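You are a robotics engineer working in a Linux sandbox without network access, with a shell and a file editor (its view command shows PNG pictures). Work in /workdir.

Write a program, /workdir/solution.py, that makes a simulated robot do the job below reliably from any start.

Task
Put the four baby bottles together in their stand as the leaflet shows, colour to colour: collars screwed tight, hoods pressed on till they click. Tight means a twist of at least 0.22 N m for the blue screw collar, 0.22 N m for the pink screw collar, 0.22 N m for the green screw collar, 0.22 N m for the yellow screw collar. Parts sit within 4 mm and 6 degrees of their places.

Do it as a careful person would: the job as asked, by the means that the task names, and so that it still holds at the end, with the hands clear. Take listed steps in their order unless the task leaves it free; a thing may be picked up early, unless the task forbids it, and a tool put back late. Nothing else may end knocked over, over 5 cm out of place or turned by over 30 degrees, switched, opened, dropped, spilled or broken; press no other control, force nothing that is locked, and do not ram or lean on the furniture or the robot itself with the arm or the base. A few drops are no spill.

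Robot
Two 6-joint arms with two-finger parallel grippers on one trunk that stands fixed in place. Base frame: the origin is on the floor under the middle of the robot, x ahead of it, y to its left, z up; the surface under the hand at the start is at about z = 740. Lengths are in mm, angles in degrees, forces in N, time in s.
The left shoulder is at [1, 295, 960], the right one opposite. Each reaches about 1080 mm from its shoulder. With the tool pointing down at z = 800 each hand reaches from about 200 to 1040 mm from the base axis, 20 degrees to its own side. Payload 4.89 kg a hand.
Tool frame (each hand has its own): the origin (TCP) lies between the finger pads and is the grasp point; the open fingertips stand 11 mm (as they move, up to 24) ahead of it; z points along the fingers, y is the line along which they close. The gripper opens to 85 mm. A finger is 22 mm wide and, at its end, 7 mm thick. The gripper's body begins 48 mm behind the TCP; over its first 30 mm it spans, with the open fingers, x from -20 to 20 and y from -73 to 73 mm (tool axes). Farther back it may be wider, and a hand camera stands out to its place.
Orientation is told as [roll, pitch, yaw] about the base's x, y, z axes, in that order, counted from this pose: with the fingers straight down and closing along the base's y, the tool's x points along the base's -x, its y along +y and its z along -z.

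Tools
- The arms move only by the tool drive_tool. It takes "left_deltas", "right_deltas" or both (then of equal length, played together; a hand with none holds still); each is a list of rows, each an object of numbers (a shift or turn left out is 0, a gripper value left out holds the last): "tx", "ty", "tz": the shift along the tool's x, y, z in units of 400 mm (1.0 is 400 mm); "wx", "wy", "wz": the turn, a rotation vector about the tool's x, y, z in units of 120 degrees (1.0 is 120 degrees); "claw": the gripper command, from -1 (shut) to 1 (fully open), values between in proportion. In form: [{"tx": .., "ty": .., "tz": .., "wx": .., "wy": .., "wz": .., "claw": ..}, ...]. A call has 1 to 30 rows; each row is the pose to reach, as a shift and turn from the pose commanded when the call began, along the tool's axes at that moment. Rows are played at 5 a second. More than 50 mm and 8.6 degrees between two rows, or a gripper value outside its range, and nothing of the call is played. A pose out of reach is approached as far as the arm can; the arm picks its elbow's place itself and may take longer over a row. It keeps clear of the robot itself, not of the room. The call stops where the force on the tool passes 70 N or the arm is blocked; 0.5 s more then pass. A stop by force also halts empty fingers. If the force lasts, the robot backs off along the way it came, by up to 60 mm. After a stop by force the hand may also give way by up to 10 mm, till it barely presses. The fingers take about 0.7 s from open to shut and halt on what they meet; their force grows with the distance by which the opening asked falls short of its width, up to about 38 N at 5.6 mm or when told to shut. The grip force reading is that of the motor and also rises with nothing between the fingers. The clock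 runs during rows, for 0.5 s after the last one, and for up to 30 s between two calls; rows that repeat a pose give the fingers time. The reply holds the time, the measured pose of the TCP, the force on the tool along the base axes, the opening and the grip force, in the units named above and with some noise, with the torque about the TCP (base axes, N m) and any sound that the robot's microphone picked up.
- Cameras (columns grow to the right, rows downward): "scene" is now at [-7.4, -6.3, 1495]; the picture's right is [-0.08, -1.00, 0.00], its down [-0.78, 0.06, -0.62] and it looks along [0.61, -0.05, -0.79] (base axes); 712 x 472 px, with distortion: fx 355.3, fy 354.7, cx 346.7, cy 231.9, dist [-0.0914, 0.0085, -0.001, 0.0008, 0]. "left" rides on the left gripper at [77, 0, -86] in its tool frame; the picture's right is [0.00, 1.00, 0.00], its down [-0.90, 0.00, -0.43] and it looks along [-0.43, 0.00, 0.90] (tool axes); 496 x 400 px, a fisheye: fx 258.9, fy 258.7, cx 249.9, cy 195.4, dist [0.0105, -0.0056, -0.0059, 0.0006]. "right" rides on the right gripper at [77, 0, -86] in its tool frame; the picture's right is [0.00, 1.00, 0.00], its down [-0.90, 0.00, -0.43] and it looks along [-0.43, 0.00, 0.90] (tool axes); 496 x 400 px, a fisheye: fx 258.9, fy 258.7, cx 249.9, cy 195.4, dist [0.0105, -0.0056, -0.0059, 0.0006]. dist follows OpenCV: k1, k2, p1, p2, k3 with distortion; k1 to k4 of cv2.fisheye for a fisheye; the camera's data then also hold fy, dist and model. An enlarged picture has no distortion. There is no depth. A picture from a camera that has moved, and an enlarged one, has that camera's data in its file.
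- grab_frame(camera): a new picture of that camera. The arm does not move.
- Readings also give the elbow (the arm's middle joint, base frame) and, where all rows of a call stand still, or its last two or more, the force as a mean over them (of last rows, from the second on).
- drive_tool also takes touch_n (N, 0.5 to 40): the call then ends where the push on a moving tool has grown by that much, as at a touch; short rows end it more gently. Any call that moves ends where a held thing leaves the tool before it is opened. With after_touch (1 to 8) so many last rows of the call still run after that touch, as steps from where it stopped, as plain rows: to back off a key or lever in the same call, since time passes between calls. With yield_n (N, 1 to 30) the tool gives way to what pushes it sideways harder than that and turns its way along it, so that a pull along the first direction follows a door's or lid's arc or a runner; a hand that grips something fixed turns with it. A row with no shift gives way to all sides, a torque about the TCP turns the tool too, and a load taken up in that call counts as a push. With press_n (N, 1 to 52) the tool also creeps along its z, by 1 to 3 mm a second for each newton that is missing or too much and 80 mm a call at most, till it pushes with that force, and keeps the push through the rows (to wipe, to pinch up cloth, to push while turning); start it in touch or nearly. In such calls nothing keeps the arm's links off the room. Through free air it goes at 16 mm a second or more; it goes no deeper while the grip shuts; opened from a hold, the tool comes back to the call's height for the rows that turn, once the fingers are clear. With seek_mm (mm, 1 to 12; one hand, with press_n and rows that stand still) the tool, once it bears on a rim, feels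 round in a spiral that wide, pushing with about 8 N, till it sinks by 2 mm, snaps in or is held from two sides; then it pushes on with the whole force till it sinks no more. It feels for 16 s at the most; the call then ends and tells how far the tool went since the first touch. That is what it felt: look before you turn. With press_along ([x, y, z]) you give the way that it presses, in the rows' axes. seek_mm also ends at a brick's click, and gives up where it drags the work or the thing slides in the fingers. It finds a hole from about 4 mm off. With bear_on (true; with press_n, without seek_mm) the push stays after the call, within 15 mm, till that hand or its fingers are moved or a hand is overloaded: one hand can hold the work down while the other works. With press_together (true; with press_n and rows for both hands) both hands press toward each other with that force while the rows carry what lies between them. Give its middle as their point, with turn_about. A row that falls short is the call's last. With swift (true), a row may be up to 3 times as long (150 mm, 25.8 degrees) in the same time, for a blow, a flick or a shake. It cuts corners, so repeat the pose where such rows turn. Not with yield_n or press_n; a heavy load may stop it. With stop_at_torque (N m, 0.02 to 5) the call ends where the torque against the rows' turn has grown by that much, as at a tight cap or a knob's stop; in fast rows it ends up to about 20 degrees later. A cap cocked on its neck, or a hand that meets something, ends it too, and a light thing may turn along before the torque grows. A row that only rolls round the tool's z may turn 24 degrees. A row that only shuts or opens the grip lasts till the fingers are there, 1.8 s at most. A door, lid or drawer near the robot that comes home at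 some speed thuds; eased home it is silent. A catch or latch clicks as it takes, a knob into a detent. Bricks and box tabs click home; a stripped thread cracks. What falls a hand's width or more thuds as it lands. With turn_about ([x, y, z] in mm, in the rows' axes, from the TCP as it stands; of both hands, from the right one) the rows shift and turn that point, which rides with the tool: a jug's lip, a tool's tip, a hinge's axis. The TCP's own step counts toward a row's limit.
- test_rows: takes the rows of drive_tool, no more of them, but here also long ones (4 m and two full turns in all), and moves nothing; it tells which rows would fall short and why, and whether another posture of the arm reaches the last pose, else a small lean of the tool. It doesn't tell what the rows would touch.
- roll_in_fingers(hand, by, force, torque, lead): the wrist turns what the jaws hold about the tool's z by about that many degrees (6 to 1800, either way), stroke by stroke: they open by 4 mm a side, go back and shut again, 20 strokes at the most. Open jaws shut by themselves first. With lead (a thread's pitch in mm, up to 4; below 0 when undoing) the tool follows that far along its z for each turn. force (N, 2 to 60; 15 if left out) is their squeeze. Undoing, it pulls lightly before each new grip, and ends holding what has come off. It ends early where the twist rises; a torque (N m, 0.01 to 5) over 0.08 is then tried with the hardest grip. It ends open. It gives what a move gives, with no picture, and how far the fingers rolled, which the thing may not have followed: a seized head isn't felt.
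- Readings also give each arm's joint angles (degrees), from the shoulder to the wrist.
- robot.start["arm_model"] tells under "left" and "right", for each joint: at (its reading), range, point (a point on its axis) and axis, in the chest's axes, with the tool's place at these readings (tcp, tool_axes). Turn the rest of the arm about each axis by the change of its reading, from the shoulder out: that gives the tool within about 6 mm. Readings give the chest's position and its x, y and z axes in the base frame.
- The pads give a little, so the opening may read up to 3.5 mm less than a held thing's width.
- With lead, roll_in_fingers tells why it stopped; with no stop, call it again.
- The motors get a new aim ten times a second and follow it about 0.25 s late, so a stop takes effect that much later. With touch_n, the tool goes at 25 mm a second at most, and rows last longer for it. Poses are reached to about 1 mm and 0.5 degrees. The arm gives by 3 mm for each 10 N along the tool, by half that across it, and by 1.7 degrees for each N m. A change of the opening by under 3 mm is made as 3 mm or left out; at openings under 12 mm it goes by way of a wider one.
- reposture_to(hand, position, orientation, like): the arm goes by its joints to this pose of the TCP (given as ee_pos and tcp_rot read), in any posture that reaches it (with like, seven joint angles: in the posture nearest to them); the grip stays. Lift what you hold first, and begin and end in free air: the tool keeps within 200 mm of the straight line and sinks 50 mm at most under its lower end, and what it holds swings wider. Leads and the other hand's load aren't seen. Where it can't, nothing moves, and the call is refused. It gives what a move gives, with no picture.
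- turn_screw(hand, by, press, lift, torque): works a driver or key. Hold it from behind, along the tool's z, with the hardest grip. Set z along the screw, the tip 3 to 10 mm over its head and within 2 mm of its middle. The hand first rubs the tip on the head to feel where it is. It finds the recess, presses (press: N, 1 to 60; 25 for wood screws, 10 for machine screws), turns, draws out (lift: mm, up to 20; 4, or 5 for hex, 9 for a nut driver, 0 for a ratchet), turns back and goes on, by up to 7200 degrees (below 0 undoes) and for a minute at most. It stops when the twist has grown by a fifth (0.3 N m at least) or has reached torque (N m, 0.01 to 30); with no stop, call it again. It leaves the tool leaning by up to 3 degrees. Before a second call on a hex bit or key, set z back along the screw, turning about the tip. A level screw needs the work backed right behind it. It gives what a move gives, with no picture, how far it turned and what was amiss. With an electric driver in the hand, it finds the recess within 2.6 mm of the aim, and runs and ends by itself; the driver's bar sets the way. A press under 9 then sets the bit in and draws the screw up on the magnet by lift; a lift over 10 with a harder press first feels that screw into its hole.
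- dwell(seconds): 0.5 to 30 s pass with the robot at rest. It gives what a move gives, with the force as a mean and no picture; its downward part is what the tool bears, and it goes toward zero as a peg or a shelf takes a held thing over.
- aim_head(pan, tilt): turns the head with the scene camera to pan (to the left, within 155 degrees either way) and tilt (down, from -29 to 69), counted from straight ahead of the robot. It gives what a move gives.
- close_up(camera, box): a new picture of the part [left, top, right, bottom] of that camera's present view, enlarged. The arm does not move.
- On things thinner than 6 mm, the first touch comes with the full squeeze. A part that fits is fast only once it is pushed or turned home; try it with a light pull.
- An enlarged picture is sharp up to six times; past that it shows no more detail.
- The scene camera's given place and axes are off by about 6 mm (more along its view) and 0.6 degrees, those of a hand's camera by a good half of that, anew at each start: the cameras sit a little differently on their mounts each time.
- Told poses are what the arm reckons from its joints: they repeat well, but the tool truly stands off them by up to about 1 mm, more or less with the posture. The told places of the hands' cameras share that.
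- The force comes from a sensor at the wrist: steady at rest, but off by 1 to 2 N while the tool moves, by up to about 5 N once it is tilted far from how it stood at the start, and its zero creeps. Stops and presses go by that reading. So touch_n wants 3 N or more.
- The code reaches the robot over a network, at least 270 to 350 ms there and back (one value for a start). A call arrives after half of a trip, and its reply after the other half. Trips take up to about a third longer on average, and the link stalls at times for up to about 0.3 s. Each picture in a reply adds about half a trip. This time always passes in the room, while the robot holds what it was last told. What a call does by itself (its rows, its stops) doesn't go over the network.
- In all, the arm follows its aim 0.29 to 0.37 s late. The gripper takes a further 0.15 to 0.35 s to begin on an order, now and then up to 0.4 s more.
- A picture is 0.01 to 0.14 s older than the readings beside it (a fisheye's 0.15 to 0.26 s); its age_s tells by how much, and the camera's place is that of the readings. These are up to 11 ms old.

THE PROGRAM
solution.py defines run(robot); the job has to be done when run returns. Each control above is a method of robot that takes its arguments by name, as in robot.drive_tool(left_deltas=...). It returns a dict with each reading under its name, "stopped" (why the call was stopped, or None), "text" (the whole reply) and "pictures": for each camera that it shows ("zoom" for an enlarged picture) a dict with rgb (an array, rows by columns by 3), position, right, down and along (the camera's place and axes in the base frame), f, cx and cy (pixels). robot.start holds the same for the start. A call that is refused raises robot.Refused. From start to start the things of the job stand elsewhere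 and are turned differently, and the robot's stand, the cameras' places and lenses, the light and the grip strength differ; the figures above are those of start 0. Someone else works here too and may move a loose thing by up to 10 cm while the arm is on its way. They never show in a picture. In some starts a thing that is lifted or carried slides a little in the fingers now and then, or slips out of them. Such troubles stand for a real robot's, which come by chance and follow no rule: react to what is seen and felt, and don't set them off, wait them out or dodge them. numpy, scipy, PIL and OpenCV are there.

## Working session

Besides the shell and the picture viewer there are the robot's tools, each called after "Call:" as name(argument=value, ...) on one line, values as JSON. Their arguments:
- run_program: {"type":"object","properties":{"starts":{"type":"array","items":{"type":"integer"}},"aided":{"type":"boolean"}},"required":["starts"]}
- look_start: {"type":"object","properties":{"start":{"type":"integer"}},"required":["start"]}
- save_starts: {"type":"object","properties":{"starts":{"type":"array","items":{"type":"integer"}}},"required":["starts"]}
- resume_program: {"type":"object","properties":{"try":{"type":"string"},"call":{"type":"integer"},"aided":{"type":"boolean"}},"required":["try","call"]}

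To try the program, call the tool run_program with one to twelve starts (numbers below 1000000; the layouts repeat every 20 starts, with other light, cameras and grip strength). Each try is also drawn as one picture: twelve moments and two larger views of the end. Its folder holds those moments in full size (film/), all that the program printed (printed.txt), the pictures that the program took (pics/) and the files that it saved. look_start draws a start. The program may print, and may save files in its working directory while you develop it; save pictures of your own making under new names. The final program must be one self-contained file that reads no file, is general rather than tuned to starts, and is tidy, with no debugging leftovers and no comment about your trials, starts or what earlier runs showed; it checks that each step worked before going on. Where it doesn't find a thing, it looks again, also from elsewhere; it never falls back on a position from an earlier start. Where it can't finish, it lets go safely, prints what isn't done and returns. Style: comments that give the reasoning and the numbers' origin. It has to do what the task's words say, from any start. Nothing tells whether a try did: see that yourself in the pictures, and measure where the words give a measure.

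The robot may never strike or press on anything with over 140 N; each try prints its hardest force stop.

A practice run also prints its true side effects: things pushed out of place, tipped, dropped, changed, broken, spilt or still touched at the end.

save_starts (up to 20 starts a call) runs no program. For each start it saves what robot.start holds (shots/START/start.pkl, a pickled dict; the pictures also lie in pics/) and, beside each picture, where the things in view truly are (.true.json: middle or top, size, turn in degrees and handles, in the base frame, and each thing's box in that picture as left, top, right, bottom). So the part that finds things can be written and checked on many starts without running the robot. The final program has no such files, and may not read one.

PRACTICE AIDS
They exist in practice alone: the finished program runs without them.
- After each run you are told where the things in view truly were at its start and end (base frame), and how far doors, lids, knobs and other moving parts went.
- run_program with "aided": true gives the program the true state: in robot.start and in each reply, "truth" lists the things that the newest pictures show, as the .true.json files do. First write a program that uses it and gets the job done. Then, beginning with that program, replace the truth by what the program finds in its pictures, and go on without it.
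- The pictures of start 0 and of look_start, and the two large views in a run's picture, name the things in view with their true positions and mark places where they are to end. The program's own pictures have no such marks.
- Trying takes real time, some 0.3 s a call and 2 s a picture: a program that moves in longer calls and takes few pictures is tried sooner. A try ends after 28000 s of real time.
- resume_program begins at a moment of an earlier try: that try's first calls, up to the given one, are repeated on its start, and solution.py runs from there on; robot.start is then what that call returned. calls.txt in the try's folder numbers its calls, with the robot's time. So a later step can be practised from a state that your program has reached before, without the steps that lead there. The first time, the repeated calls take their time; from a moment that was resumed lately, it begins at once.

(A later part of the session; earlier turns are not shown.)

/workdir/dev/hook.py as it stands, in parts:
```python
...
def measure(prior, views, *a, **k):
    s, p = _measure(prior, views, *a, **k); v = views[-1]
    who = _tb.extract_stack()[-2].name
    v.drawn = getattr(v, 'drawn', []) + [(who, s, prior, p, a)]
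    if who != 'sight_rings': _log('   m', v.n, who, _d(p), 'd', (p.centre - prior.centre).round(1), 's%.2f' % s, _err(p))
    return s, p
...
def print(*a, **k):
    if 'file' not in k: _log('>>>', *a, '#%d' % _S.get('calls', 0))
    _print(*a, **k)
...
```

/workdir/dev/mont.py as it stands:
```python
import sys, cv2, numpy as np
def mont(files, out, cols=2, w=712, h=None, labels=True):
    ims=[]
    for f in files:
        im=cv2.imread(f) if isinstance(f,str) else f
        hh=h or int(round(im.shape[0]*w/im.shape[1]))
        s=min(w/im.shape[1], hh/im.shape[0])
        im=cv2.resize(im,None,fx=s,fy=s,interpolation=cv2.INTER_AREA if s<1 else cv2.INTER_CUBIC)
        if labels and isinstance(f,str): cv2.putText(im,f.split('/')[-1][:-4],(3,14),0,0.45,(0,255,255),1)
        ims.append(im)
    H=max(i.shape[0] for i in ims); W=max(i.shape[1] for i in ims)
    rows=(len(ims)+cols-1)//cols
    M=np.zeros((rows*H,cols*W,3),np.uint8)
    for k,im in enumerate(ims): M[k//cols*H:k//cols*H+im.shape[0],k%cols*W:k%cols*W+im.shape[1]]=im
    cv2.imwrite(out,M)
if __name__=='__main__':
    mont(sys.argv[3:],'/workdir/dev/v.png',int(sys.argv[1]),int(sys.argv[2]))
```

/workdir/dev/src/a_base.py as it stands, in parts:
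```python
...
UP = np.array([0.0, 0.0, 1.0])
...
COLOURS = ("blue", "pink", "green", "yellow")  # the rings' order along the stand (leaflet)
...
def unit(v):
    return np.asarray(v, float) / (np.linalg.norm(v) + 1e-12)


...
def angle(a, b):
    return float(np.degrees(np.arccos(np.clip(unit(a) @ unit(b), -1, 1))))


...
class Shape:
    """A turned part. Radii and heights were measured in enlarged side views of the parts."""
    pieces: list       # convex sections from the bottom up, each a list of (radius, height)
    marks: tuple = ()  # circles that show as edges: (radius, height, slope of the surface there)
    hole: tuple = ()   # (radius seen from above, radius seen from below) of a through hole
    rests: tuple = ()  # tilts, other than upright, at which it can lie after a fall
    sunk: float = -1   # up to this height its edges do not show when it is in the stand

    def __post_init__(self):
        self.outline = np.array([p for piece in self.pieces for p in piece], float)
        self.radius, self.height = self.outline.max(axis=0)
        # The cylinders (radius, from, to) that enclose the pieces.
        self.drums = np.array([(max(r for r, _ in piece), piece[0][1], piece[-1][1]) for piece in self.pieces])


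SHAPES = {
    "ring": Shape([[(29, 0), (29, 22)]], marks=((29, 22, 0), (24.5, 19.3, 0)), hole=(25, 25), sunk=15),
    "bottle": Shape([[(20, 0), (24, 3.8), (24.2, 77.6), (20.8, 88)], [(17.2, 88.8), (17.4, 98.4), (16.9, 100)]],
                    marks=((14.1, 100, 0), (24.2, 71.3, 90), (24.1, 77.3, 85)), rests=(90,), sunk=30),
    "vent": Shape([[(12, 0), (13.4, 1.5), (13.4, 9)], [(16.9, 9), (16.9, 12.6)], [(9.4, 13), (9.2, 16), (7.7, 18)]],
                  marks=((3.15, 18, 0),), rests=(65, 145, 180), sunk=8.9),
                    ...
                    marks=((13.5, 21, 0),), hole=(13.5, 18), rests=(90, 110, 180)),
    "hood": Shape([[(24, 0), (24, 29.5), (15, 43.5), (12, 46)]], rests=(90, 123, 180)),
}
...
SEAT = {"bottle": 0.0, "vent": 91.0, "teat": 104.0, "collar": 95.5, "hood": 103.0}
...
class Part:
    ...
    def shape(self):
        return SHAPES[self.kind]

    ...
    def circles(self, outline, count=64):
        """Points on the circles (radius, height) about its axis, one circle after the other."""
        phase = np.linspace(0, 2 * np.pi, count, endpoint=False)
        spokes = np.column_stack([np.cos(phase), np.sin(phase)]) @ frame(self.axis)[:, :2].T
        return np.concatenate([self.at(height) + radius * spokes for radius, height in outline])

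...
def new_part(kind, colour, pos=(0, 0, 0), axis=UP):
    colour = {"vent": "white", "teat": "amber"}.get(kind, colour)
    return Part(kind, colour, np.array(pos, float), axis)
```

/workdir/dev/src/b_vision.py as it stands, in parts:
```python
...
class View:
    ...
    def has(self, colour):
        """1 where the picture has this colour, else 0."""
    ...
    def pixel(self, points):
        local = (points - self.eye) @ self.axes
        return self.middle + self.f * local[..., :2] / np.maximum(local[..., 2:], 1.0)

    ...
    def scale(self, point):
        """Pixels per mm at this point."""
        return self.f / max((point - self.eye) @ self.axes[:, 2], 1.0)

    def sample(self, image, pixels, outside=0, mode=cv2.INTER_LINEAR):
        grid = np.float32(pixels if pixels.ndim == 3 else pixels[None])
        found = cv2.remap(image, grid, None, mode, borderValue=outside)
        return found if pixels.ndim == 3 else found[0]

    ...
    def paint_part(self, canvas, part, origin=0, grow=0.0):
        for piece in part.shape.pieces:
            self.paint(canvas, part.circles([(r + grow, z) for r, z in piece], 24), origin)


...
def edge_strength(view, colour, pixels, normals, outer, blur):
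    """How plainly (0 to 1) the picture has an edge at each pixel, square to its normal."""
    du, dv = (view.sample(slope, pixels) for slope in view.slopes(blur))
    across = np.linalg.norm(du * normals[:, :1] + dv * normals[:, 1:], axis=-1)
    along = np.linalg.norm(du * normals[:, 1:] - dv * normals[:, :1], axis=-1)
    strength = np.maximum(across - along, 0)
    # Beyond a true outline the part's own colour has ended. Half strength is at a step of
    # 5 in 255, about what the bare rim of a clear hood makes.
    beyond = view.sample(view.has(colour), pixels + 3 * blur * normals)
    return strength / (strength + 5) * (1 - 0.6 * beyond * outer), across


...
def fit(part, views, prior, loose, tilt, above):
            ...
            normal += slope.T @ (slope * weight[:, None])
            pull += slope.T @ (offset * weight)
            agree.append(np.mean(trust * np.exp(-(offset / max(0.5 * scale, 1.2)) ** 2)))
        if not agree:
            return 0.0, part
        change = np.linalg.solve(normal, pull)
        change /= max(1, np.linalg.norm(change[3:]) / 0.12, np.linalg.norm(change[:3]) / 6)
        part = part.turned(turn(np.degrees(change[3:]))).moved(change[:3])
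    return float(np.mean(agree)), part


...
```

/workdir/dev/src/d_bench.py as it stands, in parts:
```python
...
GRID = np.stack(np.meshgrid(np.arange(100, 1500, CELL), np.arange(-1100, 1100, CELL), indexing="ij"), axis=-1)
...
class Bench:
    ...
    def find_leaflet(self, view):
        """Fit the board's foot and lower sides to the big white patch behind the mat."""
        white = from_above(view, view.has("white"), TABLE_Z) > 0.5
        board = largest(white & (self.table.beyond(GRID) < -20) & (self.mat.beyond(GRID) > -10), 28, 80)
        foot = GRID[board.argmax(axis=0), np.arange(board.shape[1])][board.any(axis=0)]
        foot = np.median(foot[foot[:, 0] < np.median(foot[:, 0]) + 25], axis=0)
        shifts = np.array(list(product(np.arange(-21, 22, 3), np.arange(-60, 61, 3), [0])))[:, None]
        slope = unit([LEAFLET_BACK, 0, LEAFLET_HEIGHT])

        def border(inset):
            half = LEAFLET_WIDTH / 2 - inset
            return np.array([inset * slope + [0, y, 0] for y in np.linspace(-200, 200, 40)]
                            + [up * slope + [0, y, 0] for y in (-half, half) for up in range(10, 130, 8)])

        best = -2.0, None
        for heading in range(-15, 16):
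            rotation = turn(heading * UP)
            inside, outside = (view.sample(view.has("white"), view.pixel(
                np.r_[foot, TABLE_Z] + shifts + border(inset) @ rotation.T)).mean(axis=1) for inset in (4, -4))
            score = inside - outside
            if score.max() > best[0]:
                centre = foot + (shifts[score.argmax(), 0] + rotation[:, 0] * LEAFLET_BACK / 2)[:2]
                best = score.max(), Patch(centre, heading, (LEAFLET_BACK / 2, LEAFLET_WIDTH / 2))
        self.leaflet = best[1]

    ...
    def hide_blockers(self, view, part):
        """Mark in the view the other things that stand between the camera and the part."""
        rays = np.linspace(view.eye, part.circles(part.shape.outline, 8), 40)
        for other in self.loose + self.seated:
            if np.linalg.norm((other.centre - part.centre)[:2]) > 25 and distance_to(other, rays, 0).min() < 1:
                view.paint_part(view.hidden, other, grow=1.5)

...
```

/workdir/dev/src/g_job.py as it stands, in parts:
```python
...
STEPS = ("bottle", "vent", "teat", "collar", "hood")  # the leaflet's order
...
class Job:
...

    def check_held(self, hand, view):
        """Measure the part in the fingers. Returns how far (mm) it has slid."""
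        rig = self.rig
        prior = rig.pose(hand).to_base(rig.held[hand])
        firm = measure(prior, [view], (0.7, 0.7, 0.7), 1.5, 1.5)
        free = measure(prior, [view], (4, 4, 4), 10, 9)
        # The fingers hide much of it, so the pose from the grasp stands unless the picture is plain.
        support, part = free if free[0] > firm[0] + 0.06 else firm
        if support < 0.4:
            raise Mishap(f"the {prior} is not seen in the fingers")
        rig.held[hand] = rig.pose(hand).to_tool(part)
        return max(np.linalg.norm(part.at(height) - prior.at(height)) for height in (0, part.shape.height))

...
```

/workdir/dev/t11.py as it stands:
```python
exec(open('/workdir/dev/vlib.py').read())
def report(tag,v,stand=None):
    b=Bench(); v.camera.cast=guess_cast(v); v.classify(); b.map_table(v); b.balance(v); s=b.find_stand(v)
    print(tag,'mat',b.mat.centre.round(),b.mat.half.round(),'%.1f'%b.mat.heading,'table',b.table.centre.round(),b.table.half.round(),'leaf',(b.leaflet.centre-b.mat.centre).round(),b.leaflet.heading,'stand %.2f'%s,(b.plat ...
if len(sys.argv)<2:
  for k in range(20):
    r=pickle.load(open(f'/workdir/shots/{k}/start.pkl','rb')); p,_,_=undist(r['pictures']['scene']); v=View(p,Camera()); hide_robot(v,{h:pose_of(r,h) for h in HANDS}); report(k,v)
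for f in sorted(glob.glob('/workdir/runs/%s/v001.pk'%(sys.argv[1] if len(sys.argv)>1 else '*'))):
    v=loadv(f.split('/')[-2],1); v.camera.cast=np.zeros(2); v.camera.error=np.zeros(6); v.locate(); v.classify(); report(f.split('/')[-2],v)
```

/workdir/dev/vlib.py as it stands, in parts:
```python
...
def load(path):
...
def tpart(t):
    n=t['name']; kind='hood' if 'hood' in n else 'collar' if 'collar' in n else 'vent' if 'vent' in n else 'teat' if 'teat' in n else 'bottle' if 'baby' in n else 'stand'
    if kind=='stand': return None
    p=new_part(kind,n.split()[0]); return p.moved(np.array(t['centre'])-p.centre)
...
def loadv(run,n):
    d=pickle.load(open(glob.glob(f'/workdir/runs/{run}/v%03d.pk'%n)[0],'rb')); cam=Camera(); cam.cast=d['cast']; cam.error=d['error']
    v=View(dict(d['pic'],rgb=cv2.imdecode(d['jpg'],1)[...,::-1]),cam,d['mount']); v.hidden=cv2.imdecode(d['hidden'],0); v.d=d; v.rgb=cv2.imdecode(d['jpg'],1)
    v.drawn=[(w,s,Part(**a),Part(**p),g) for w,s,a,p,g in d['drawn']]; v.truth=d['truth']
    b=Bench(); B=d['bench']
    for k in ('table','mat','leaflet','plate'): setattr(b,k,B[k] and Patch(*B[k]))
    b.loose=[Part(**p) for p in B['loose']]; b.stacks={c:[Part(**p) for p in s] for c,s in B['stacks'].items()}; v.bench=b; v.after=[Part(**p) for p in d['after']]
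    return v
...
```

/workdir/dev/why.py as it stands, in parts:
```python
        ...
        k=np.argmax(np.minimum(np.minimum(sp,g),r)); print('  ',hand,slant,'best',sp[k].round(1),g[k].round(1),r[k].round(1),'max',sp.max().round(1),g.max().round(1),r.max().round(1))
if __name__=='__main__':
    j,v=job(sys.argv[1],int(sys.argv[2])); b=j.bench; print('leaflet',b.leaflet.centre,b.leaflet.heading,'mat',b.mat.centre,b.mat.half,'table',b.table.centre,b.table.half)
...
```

View /workdir/dev/v.png

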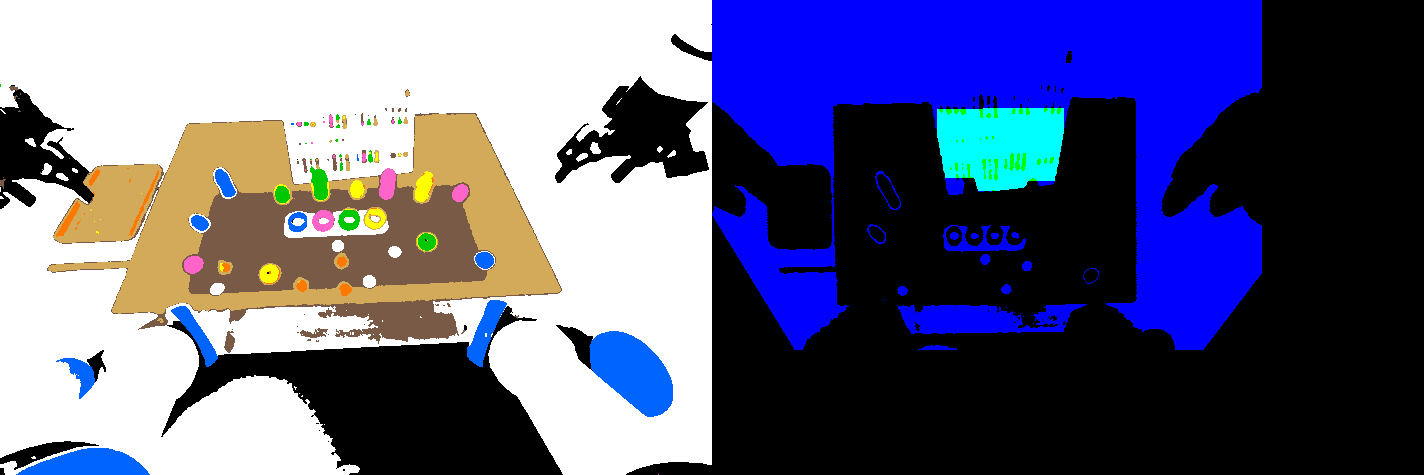

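```bash
cd /workdir; python3 - <<'EOF'
p='/workdir/dev/src/d_bench.py'; s=open(p).read()
s=s.replace('''        foot = GRID[board.argmax(axis=0), np.arange(board.shape[1])][board.any(axis=0)]
        foot = np.median(foot[foot[:, 0] < np.median(foot[:, 0]) + 25], axis=0)
        shifts = np.array(list(product(np.arange(-21, 22, 3), np.arange(-60, 61, 3), [0])))[:, None]
''','''        # Things in front of it notch its foot, so the foot is no farther than its nearest bits.
        foot = np.array([np.percentile(GRID[board][:, 0], 2), GRID[board][:, 1].mean()])
        shifts = np.array(list(product(np.arange(-45, 46, 3), np.arange(-60, 61, 3), [0])))[:, None]
''')
open(p,'w').write(s)
EOF
time python3 dev/t11.py '01[234]*' | cut -d' ' -f1,12-30
cat > dev/t13.py <<'EOF'
"""hood fits offline, by situation"""
exec(open('/workdir/dev/vlib.py').read())
def cases(kind,g):
    for f in sorted(glob.glob(f'/workdir/runs/{g}/v*.pk')):
        d=pickle.load(open(f,'rb')); D=[x for x in d['drawn'] if x[2]['kind']==kind]
        if D:
            v=loadv(f.split('/')[-2],int(f[-6:-3])); v.tag=f.split('/')[-2][4:]+':'+f[-6:-3]; seen=set()
            for w,s,a,p,g_ in v.drawn:
                if a.kind==kind and w not in seen and w!='gauge': seen.add(w); yield v,w,a,p
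def truth_of(v,p):
    T=[t for t in v.truth or [] if (q:=tpart(t)) is not None and q.kind==p.kind and np.linalg.norm(q.centre-p.centre)<25]
    return T[0] if T else None
if __name__=='__main__':
  C=list(cases('hood','014*'))
  for name,sh in dict(old=SHAPES['hood'],new=Shape([[(24.15,0),(24,28.6),(15,44.5),(12,46)]]),mark=Shape([[(24.15,0),(24,28.6),(15,44.5),(12,46)]],marks=((13.4,45.3,20),))).items():
    SHAPES['hood']=sh; R={}
    for v,w,a,p in C:
        if w=='tried' and a.pos[2]>800: continue
        if w=='tried': s,q=measure(a,[v],(8,8,3),20,6)
        elif w=='check_held': s,q=measure(a,[v],(4,4,4),10,9)
        else: s,q=measure(replace(a,axis=UP),[v],(3,3,2),10,9)
        t=truth_of(v,q); R.setdefault(w,[]).append('%.0f%s'%(q.tilt,'/%d'%t['tilt'] if t else '')+':%d'%(s*100))
    print(name)
    for w in R: print('  ',w,' '.join(R[w]))
EOF
python3 dev/t13.py
```

```text
012_start14 16.] [406. 592.] leaf [321.  62.] -5 stand 1.44 [30.  0.] 270
012_start9   4.] [392. 584.] leaf [319. -30.] 5 stand 1.42 [30. -4.] 270
013_start12 10.] [390. 582.] leaf [305. -17.] 6 stand 1.68 [32.  2.] 270
013_start14 16.] [406. 592.] leaf [321.  62.] -5 stand 1.44 [30.  0.] 270
013_start4 23.] [400. 592.] leaf [331.   0.] -1 stand 1.70 [29. -0.] 270
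014_start1   5.] [402. 601.] leaf [308. -53.] 6 stand 1.54 [31.  5.] 270
014_start27 596.] leaf [281. -16.] 0 stand 1.45 [ 94. -44.] 92
014_start32 -6.] [400. 602.] leaf [310. -19.] 5 stand 1.61 [28.  2.] 270
014_start34   7.] [418. 606.] leaf [329.  70.] -5 stand 1.30 [27.  4.] 270
014_start44   2.] [396. 598.] leaf [333.   4.] 0 stand 1.70 [32.  2.] 270
old
   tried 0:88 4:78 19:75 14:73 4/0:83 4/0:78 0/0:89 3/0:83 4:82 5:77 0:87 3:77 1:86 3:81 0:91 3:83 0/0:90 3/0:82 0/0:90 2/0:83 0:87 4:78 0:87 3:79 0:89 3:81 0/0:90 3/0:82 1:86 3:77 14:90 18:83 1:89 3:79
   check_held 7:46 6:56 2:51 11/1:63 3/10:63 3/2:53 13:62 6:43 5:78 12:67 0:71 9:45 5:52 8/1:53 5/2:55 7:46 5:79 5:48 9:55 3:55 10/2:46 7:57 4:49 5:55
   put 0:65 7:61 4/0:68 8:58 12:72 12:70 7:60 4:69 1:67 1/0:71 5/0:64 13:71 5:65 5:69 8:61 1/0:68 1:69 1:67 4:69
   check_top 6:63 6:62 6/0:65 5:66 6:66 5:65 6:66 5/0:67 6/0:63 7:64 6:67 6:66 5/0:65 6:66 6:66 6:67
new
   tried 0:88 0:88 15:83 15:84 1/0:90 0/0:89 0/0:90 0/0:88 0:89 0:88 1:88 0:86 0:89 0:89 0:91 0:91 0/0:91 0/0:90 0/0:90 1/0:88 0:87 0:87 0:88 0:88 0:90 0:90 0/0:91 0/0:90 1:86 0:86 14:91 14:88 1:90 0:89
   check_held 3:49 2:61 4:55 12/1:66 4/10:65 3/2:55 13:65 4:51 2:85 10:72 3:74 4:47 2:59 2/1:57 5/2:60 2:53 3:86 3:50 4:53 5:56 3/2:53 3:60 8:55 1:57
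   put 0:70 1:69 0/0:72 0:71 8:75 13:70 0:71 0:72 1:69 0/0:71 0/0:71 14:72 0:71 0:72 1:71 0/0:71 1:73 1:70 0:71
   check_top 0:70 1:70 0/0:72 0:71 2:63 0:72 1:70 0/0:72 1/0:71 0:71 0:71 1:69 1/0:70 0:72 0:70 0:71
mark
   tried 0:61 0:65 16:62 15:66 1/0:66 1/0:68 2/0:68 0/0:65 0:65 1:68 1:66 0:64 0:65 0:67 1:66 0:69 2/0:68 0/0:65 2/0:69 0/0:65 1:67 0:67 1:64 0:65 1:68 0:66 2/0:70 0/0:64 1:63 0:65 16:72 15:68 3:64 0:65
   check_held 2:42 3:45 2:44 1/1:50 2/10:45 3/2:45 2:53 3:39 1:57 14:62 2:66 1:39 1:44 2/1:44 3/2:45 2:40 2:57 1:43 2:41 1:47 3/2:39 2:46 1:40 1:46
   put 2:53 1:55 2/0:52 0:55 1:59 1:57 0:56 2:59 1:54 2/0:53 1/0:55 1:59 0:56 2:52 1:54 2/0:55 1:58 2:49 2:51
   check_top 0:53 1:55 1/0:53 0:55 0:56 0:54 1:54 1/0:53 1/0:55 0:55 1:53 1:53 2/0:47 1:54 1:48 1:51
real	0m17.402s
user	0m17.540s
sys	0m0.161s
```

```bash
cd /workdir; cat > dev/t14.py <<'EOF'
__name__='x'; exec(open('/workdir/dev/t13.py').read())
base=[[(24.15,0),(24,28.6),(15,44.5),(12,46)]]
SHAPES['hood']=Shape(base); C=[]
for v,w,a,p in cases('hood','014*'):
    if w=='tried' and a.pos[2]<800: s,q=measure(a,[v],(8,8,3),20,6); C.append(('loose',v,q))
    elif w in('put','check_top'): s,q=measure(replace(a,axis=UP),[v],(3,3,.5),1,5); C.append(('seat',v,q))
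for sit in ('loose','seat'):
  print(sit)
  for half in (1,-1):
    R=[]
    for r in np.arange(11,24.2,.3):
      for z in list(np.arange(42.5,46.6,.3) if r<16 else [])+([0,.5,1,28.6] if r>21 else []):
        sc=[]
        for s_,v,p in C:
            if s_!=sit: continue
            P=p.circles([(r,z)],32); U=v.pixel(P); T=np.roll(U,-1,0)-np.roll(U,1,0); N=T[...,::-1]*[1,-1]/(np.linalg.norm(T,axis=1,keepdims=True)+1e-9)
            near=half*((P-p.pos)[:,:2]@unit((v.eye-p.pos)[:2]))>0
            st,_=edge_strength(v,p.colour,U,N,0,max(.22*v.scale(p.centre),.8)); sc.append(st[near].mean())
        R.append((round(float(np.mean(sc)),2),round(float(r),1),round(float(z),1)))
    R.sort(reverse=True); print('  near' if half>0 else '  far',[x for x in R if x[1]<14.3][:7],[x for x in R if x[1]>21][:6])
EOF
python3 dev/t14.py
```

```text
loose
  near [(nan, 11.0, 42.5), (nan, 11.0, 42.8), (nan, 11.0, 43.1), (nan, 11.0, 43.4), (nan, 11.0, 43.7), (nan, 11.0, 44.0), (nan, 11.0, 44.3)] [(0.84, 23.9, 0.0), (0.82, 23.9, 0.5), (0.77, 23.9, 28.6), (0.77, 23.9, 1.0), (0.74, 22.7, 0.0), (0.72, 22.7, 0.5)]
  far [(0.77, 14.0, 46.4), (0.77, 14.0, 46.1), (0.76, 14.0, 45.8), (0.74, 14.0, 45.5), (0.74, 13.7, 46.4), (0.72, 13.7, 46.1), (0.7, 14.0, 45.2)] [(0.82, 23.9, 28.6), (0.77, 23.6, 28.6), (0.67, 21.2, 28.6), (0.66, 21.5, 0.5), (0.66, 21.5, 0.0), (0.66, 21.2, 1.0)]
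seat
  near [(0.45, 13.4, 45.5), (0.44, 13.4, 45.8), (0.43, 13.4, 45.2), (0.42, 13.7, 46.4), (0.42, 13.7, 46.1), (0.42, 13.4, 46.1), (0.41, 13.7, 45.8)] [(0.87, 23.9, 0.0), (0.85, 23.9, 0.5), (0.84, 23.9, 1.0), (0.8, 23.6, 0.0), (0.78, 23.9, 28.6), (0.77, 23.6, 0.5)]
  far [(0.82, 14.0, 46.1), (0.81, 14.0, 46.4), (0.81, 14.0, 45.8), (0.8, 13.7, 46.4), (0.79, 14.0, 45.5), (0.78, 13.7, 46.1), (0.76, 13.7, 45.8)] [(0.82, 23.9, 28.6), (0.75, 23.6, 28.6), (0.73, 21.2, 28.6), (0.72, 21.5, 28.6), (0.63, 23.3, 28.6), (0.63, 21.8, 28.6)]/workdir/dev/t14.py:18: RuntimeWarning: Mean of empty slice.
  st,_=edge_strength(v,p.colour,U,N,0,max(.22*v.scale(p.centre),.8)); sc.append(st[near].mean())
numpy/_core/_methods.py:144: RuntimeWarning: invalid value encountered in scalar divide
  ret = ret.dtype.type(ret / rcount)
```

```bash
cd /workdir; python3 - <<'EOF'
p='/workdir/dev/src/a_base.py'; s=open(p).read()
s=s.replace('''    "hood": Shape([[(24, 0), (24, 29.5), (15, 43.5), (12, 46)]], rests=(90, 123, 180)),''','''    "hood": Shape([[(24.15, 0), (24, 28.6), (15, 44.5), (12, 46)]], marks=((13.4, 45.5, 20),),
                  rests=(90, 120, 180), plain=0.8),''')
s=s.replace('''    sunk: float = -1   # up to this height its edges do not show when it is in the stand
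''','''    sunk: float = -1   # up to this height its edges do not show when it is in the stand
    plain: float = 1   # how well its edges show, against those of the other parts
''')
open(p,'w').write(s)
p='/workdir/dev/src/b_vision.py'; s=open(p).read()
s=s.replace("    return float(np.mean(agree)), part\n","    return float(np.mean(agree)) / part.shape.plain, part\n")
open(p,'w').write(s)
EOF
cat > dev/t15.py <<'EOF'
__name__='x'; exec(open('/workdir/dev/t13.py').read())
K=['ring',*STEPS]; q=lambda a:'/'.join('%.2f'%x for x in np.percentile(a,[0,50,100]))
def fill(v,p):
    m=np.zeros_like(v.hidden); v.paint_part(m,p,grow=-1); m=(m>0)&(v.hidden==0); return v.has(p.colour)[m].mean()
for i,kind in enumerate(K):
    A=[];B=[];Cc=[];D=[];fa=[];fb=[]
    for v,w,a,p in cases(kind,'014*'):
        col=min(COLOURS,key=lambda c:np.linalg.norm((v.bench.stacks[c][0].pos-p.pos)[:2])); st=v.bench.stacks[col]
        if w=='check_top' and kind!='hood' and any(d[0]=='check_held' for d in v.drawn):
            h=[d[3] for d in v.drawn if d[0]=='check_held'][0]; v.paint_part(v.hidden,h,grow=1.5)
            n=new_part(K[i+1],col,np.r_[p.pos[:2],757+SEAT[K[i+1]]]); v.bench.hide_blockers(v,n); A.append(measure(n,[v],(3,3,2),10,9,n.shape.sunk)[0]); fa.append(fill(v,n)); D.append(measure(p,[v],(3,3,.5),1,7,p.shape.sunk)[0])
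        if w=='put':
            v.bench.hide_blockers(v,a); B.append(measure(a,[v],(3,3,2),10,9,a.shape.sunk)[0]); fb.append(fill(v,p)); Cc.append(measure(st[-1],[v],(3,3,.5),1,7,st[-1].shape.sunk)[0])
    if B: print(kind,'present',q(B),'fill',q(fb),'lower part then',q(Cc))
    if A: print(K[i+1],'absent',q(A),'fill',q(fa),'lower part then',q(D))
EOF
python3 dev/t15.py
```

```text
bottle absent 0.10/0.21/0.62 fill 0.15/0.36/0.66 lower part then 0.64/0.86/0.91
bottle present 0.57/0.74/0.79 fill 0.87/0.98/1.00 lower part then 0.37/0.53/0.60
vent absent 0.32/0.42/0.47 fill 0.00/0.00/0.04 lower part then 0.58/0.64/0.69
vent present 0.69/0.73/0.75 fill 0.96/0.97/0.98 lower part then 0.34/0.43/0.53
teat absent 0.41/0.44/0.47 fill 0.00/0.00/0.00 lower part then 0.66/0.70/0.72
teat present 0.68/0.71/0.75 fill 0.92/0.96/1.00 lower part then 0.31/0.39/0.46
collar absent 0.26/0.32/0.45 fill 0.22/0.23/0.31 lower part then 0.56/0.65/0.70
collar present 0.65/0.72/0.81 fill 0.61/0.63/0.65 lower part then 0.41/0.49/0.53
hood absent 0.28/0.39/0.45 fill 0.39/0.48/0.54 lower part then 0.44/0.55/0.58
hood present 0.64/0.70/0.74 fill 0.80/0.96/1.00 lower part then 0.27/0.33/0.40
```

```bash
cd /workdir; cp dev/src/b_vision.py /tmp/b_old.py; python3 - <<'EOF'
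p='/workdir/dev/src/b_vision.py'; s=open(p).read()
s=s.replace('''    # Beyond a true outline the part's own colour has ended. Half strength is at a step of
    # 5 in 255, about what the bare rim of a clear hood makes.
    beyond = view.sample(view.has(colour), pixels + 3 * blur * normals)
    return strength / (strength + 5) * (1 - 0.6 * beyond * outer), across
''','''    # A true outline has the part's own colour within it, and not beyond. Half strength is at
    # a step of 5 in 255, about what the bare rim of a clear hood makes.
    beyond, within = (view.sample(view.has(colour), pixels + k * blur * normals) for k in (3, -7))
    return strength / (strength + 5) * (1 - 0.6 * beyond * outer) * (1 - 0.5 * (1 - within) * outer), across
''')
open(p,'w').write(s)
EOF
python3 dev/t15.py
cat > dev/t16.py <<'EOF'
"""refit all logged cases"""
__name__='x'; exec(open('/workdir/dev/t13.py').read())
q=lambda a:'/'.join('%.2f'%x for x in np.nanpercentile(a,[0,50,100]))
for kind in sys.argv[2:] or STEPS:
    R={}
    for v,w,a,p in cases(kind,sys.argv[1]):
        if w=='tried' and a.pos[2]<800:
            v.bench.hide_blockers(v,a); s,f=measure(a,[v],(8,8,3),6 if kind=='bottle' else 20,6)
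        elif w=='check_held': s,f=measure(a,[v],(4,4,4),10,9)
        else: continue
        t=truth_of(v,f); R.setdefault(w,[]).append((s,abs(f.tilt-t['tilt']) if t else np.nan,np.linalg.norm(f.centre-t['centre']) if t else np.nan,angle(f.axis,a.axis)))
    for w in R: A=np.array(R[w]); print(kind,w,'s',q(A[:,0]),'tilt err',q(A[:,1]),'err',q(A[:,2]),'turned',q(A[:,3]))
EOF
python3 dev/t16.py '014*'
```

```text
bottle absent 0.08/0.16/0.62 fill 0.15/0.36/0.66 lower part then 0.64/0.86/0.91
bottle present 0.54/0.73/0.79 fill 0.87/0.98/1.00 lower part then 0.36/0.53/0.60
vent absent 0.21/0.23/0.29 fill 0.00/0.00/0.04 lower part then 0.58/0.64/0.68
vent present 0.69/0.73/0.75 fill 0.96/0.97/0.98 lower part then 0.21/0.43/0.51
teat absent 0.25/0.27/0.31 fill 0.00/0.00/0.00 lower part then 0.66/0.70/0.72
teat present 0.67/0.70/0.74 fill 0.92/0.96/1.00 lower part then 0.15/0.19/0.23
collar absent 0.23/0.27/0.42 fill 0.22/0.23/0.31 lower part then 0.53/0.64/0.68
collar present 0.65/0.72/0.81 fill 0.61/0.63/0.65 lower part then 0.37/0.44/0.48
hood absent 0.19/0.36/0.45 fill 0.39/0.48/0.54 lower part then 0.44/0.54/0.58
hood present 0.57/0.64/0.71 fill 0.80/0.96/1.00 lower part then 0.25/0.31/0.40
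bottle tried s 0.49/0.70/0.82 tilt err 0.04/0.25/2.99 err 0.18/1.00/2.65 turned 0.01/0.21/6.64
bottle check_held s 0.45/0.61/0.75 tilt err 0.05/0.45/1.20 err 0.07/1.23/2.93 turned 0.05/0.42/1.73
vent tried s 0.68/0.74/0.78 tilt err 0.01/0.21/0.56 err 0.63/1.60/3.16 turned 0.02/0.21/31.71
vent check_held s 0.55/0.64/0.70 tilt err 0.00/0.33/0.92 err 0.49/1.07/2.09 turned 0.08/0.57/6.55
teat tried s 0.60/0.70/0.76 tilt err 0.14/0.35/1.13 err 0.38/1.45/2.62 turned 0.02/0.40/24.44
teat check_held s 0.51/0.57/0.64 tilt err 0.34/0.95/2.21 err 2.31/3.47/4.67 turned 0.75/1.35/2.19
collar tried s 0.77/0.81/0.85 tilt err 0.24/0.57/0.85 err 0.51/1.26/1.80 turned 0.08/0.38/13.76
collar check_held s 0.74/0.79/0.81 tilt err 0.34/0.48/0.79 err 0.34/1.27/2.00 turned 0.17/0.47/0.70
hood tried s 0.59/0.72/0.82 tilt err 0.03/0.81/1.96 err 0.36/1.29/2.26 turned 0.08/0.77/16.07
hood check_held s 0.50/0.55/0.83 tilt err 0.03/0.75/6.30 err 0.50/1.41/1.82 turned 0.56/2.03/13.63
```

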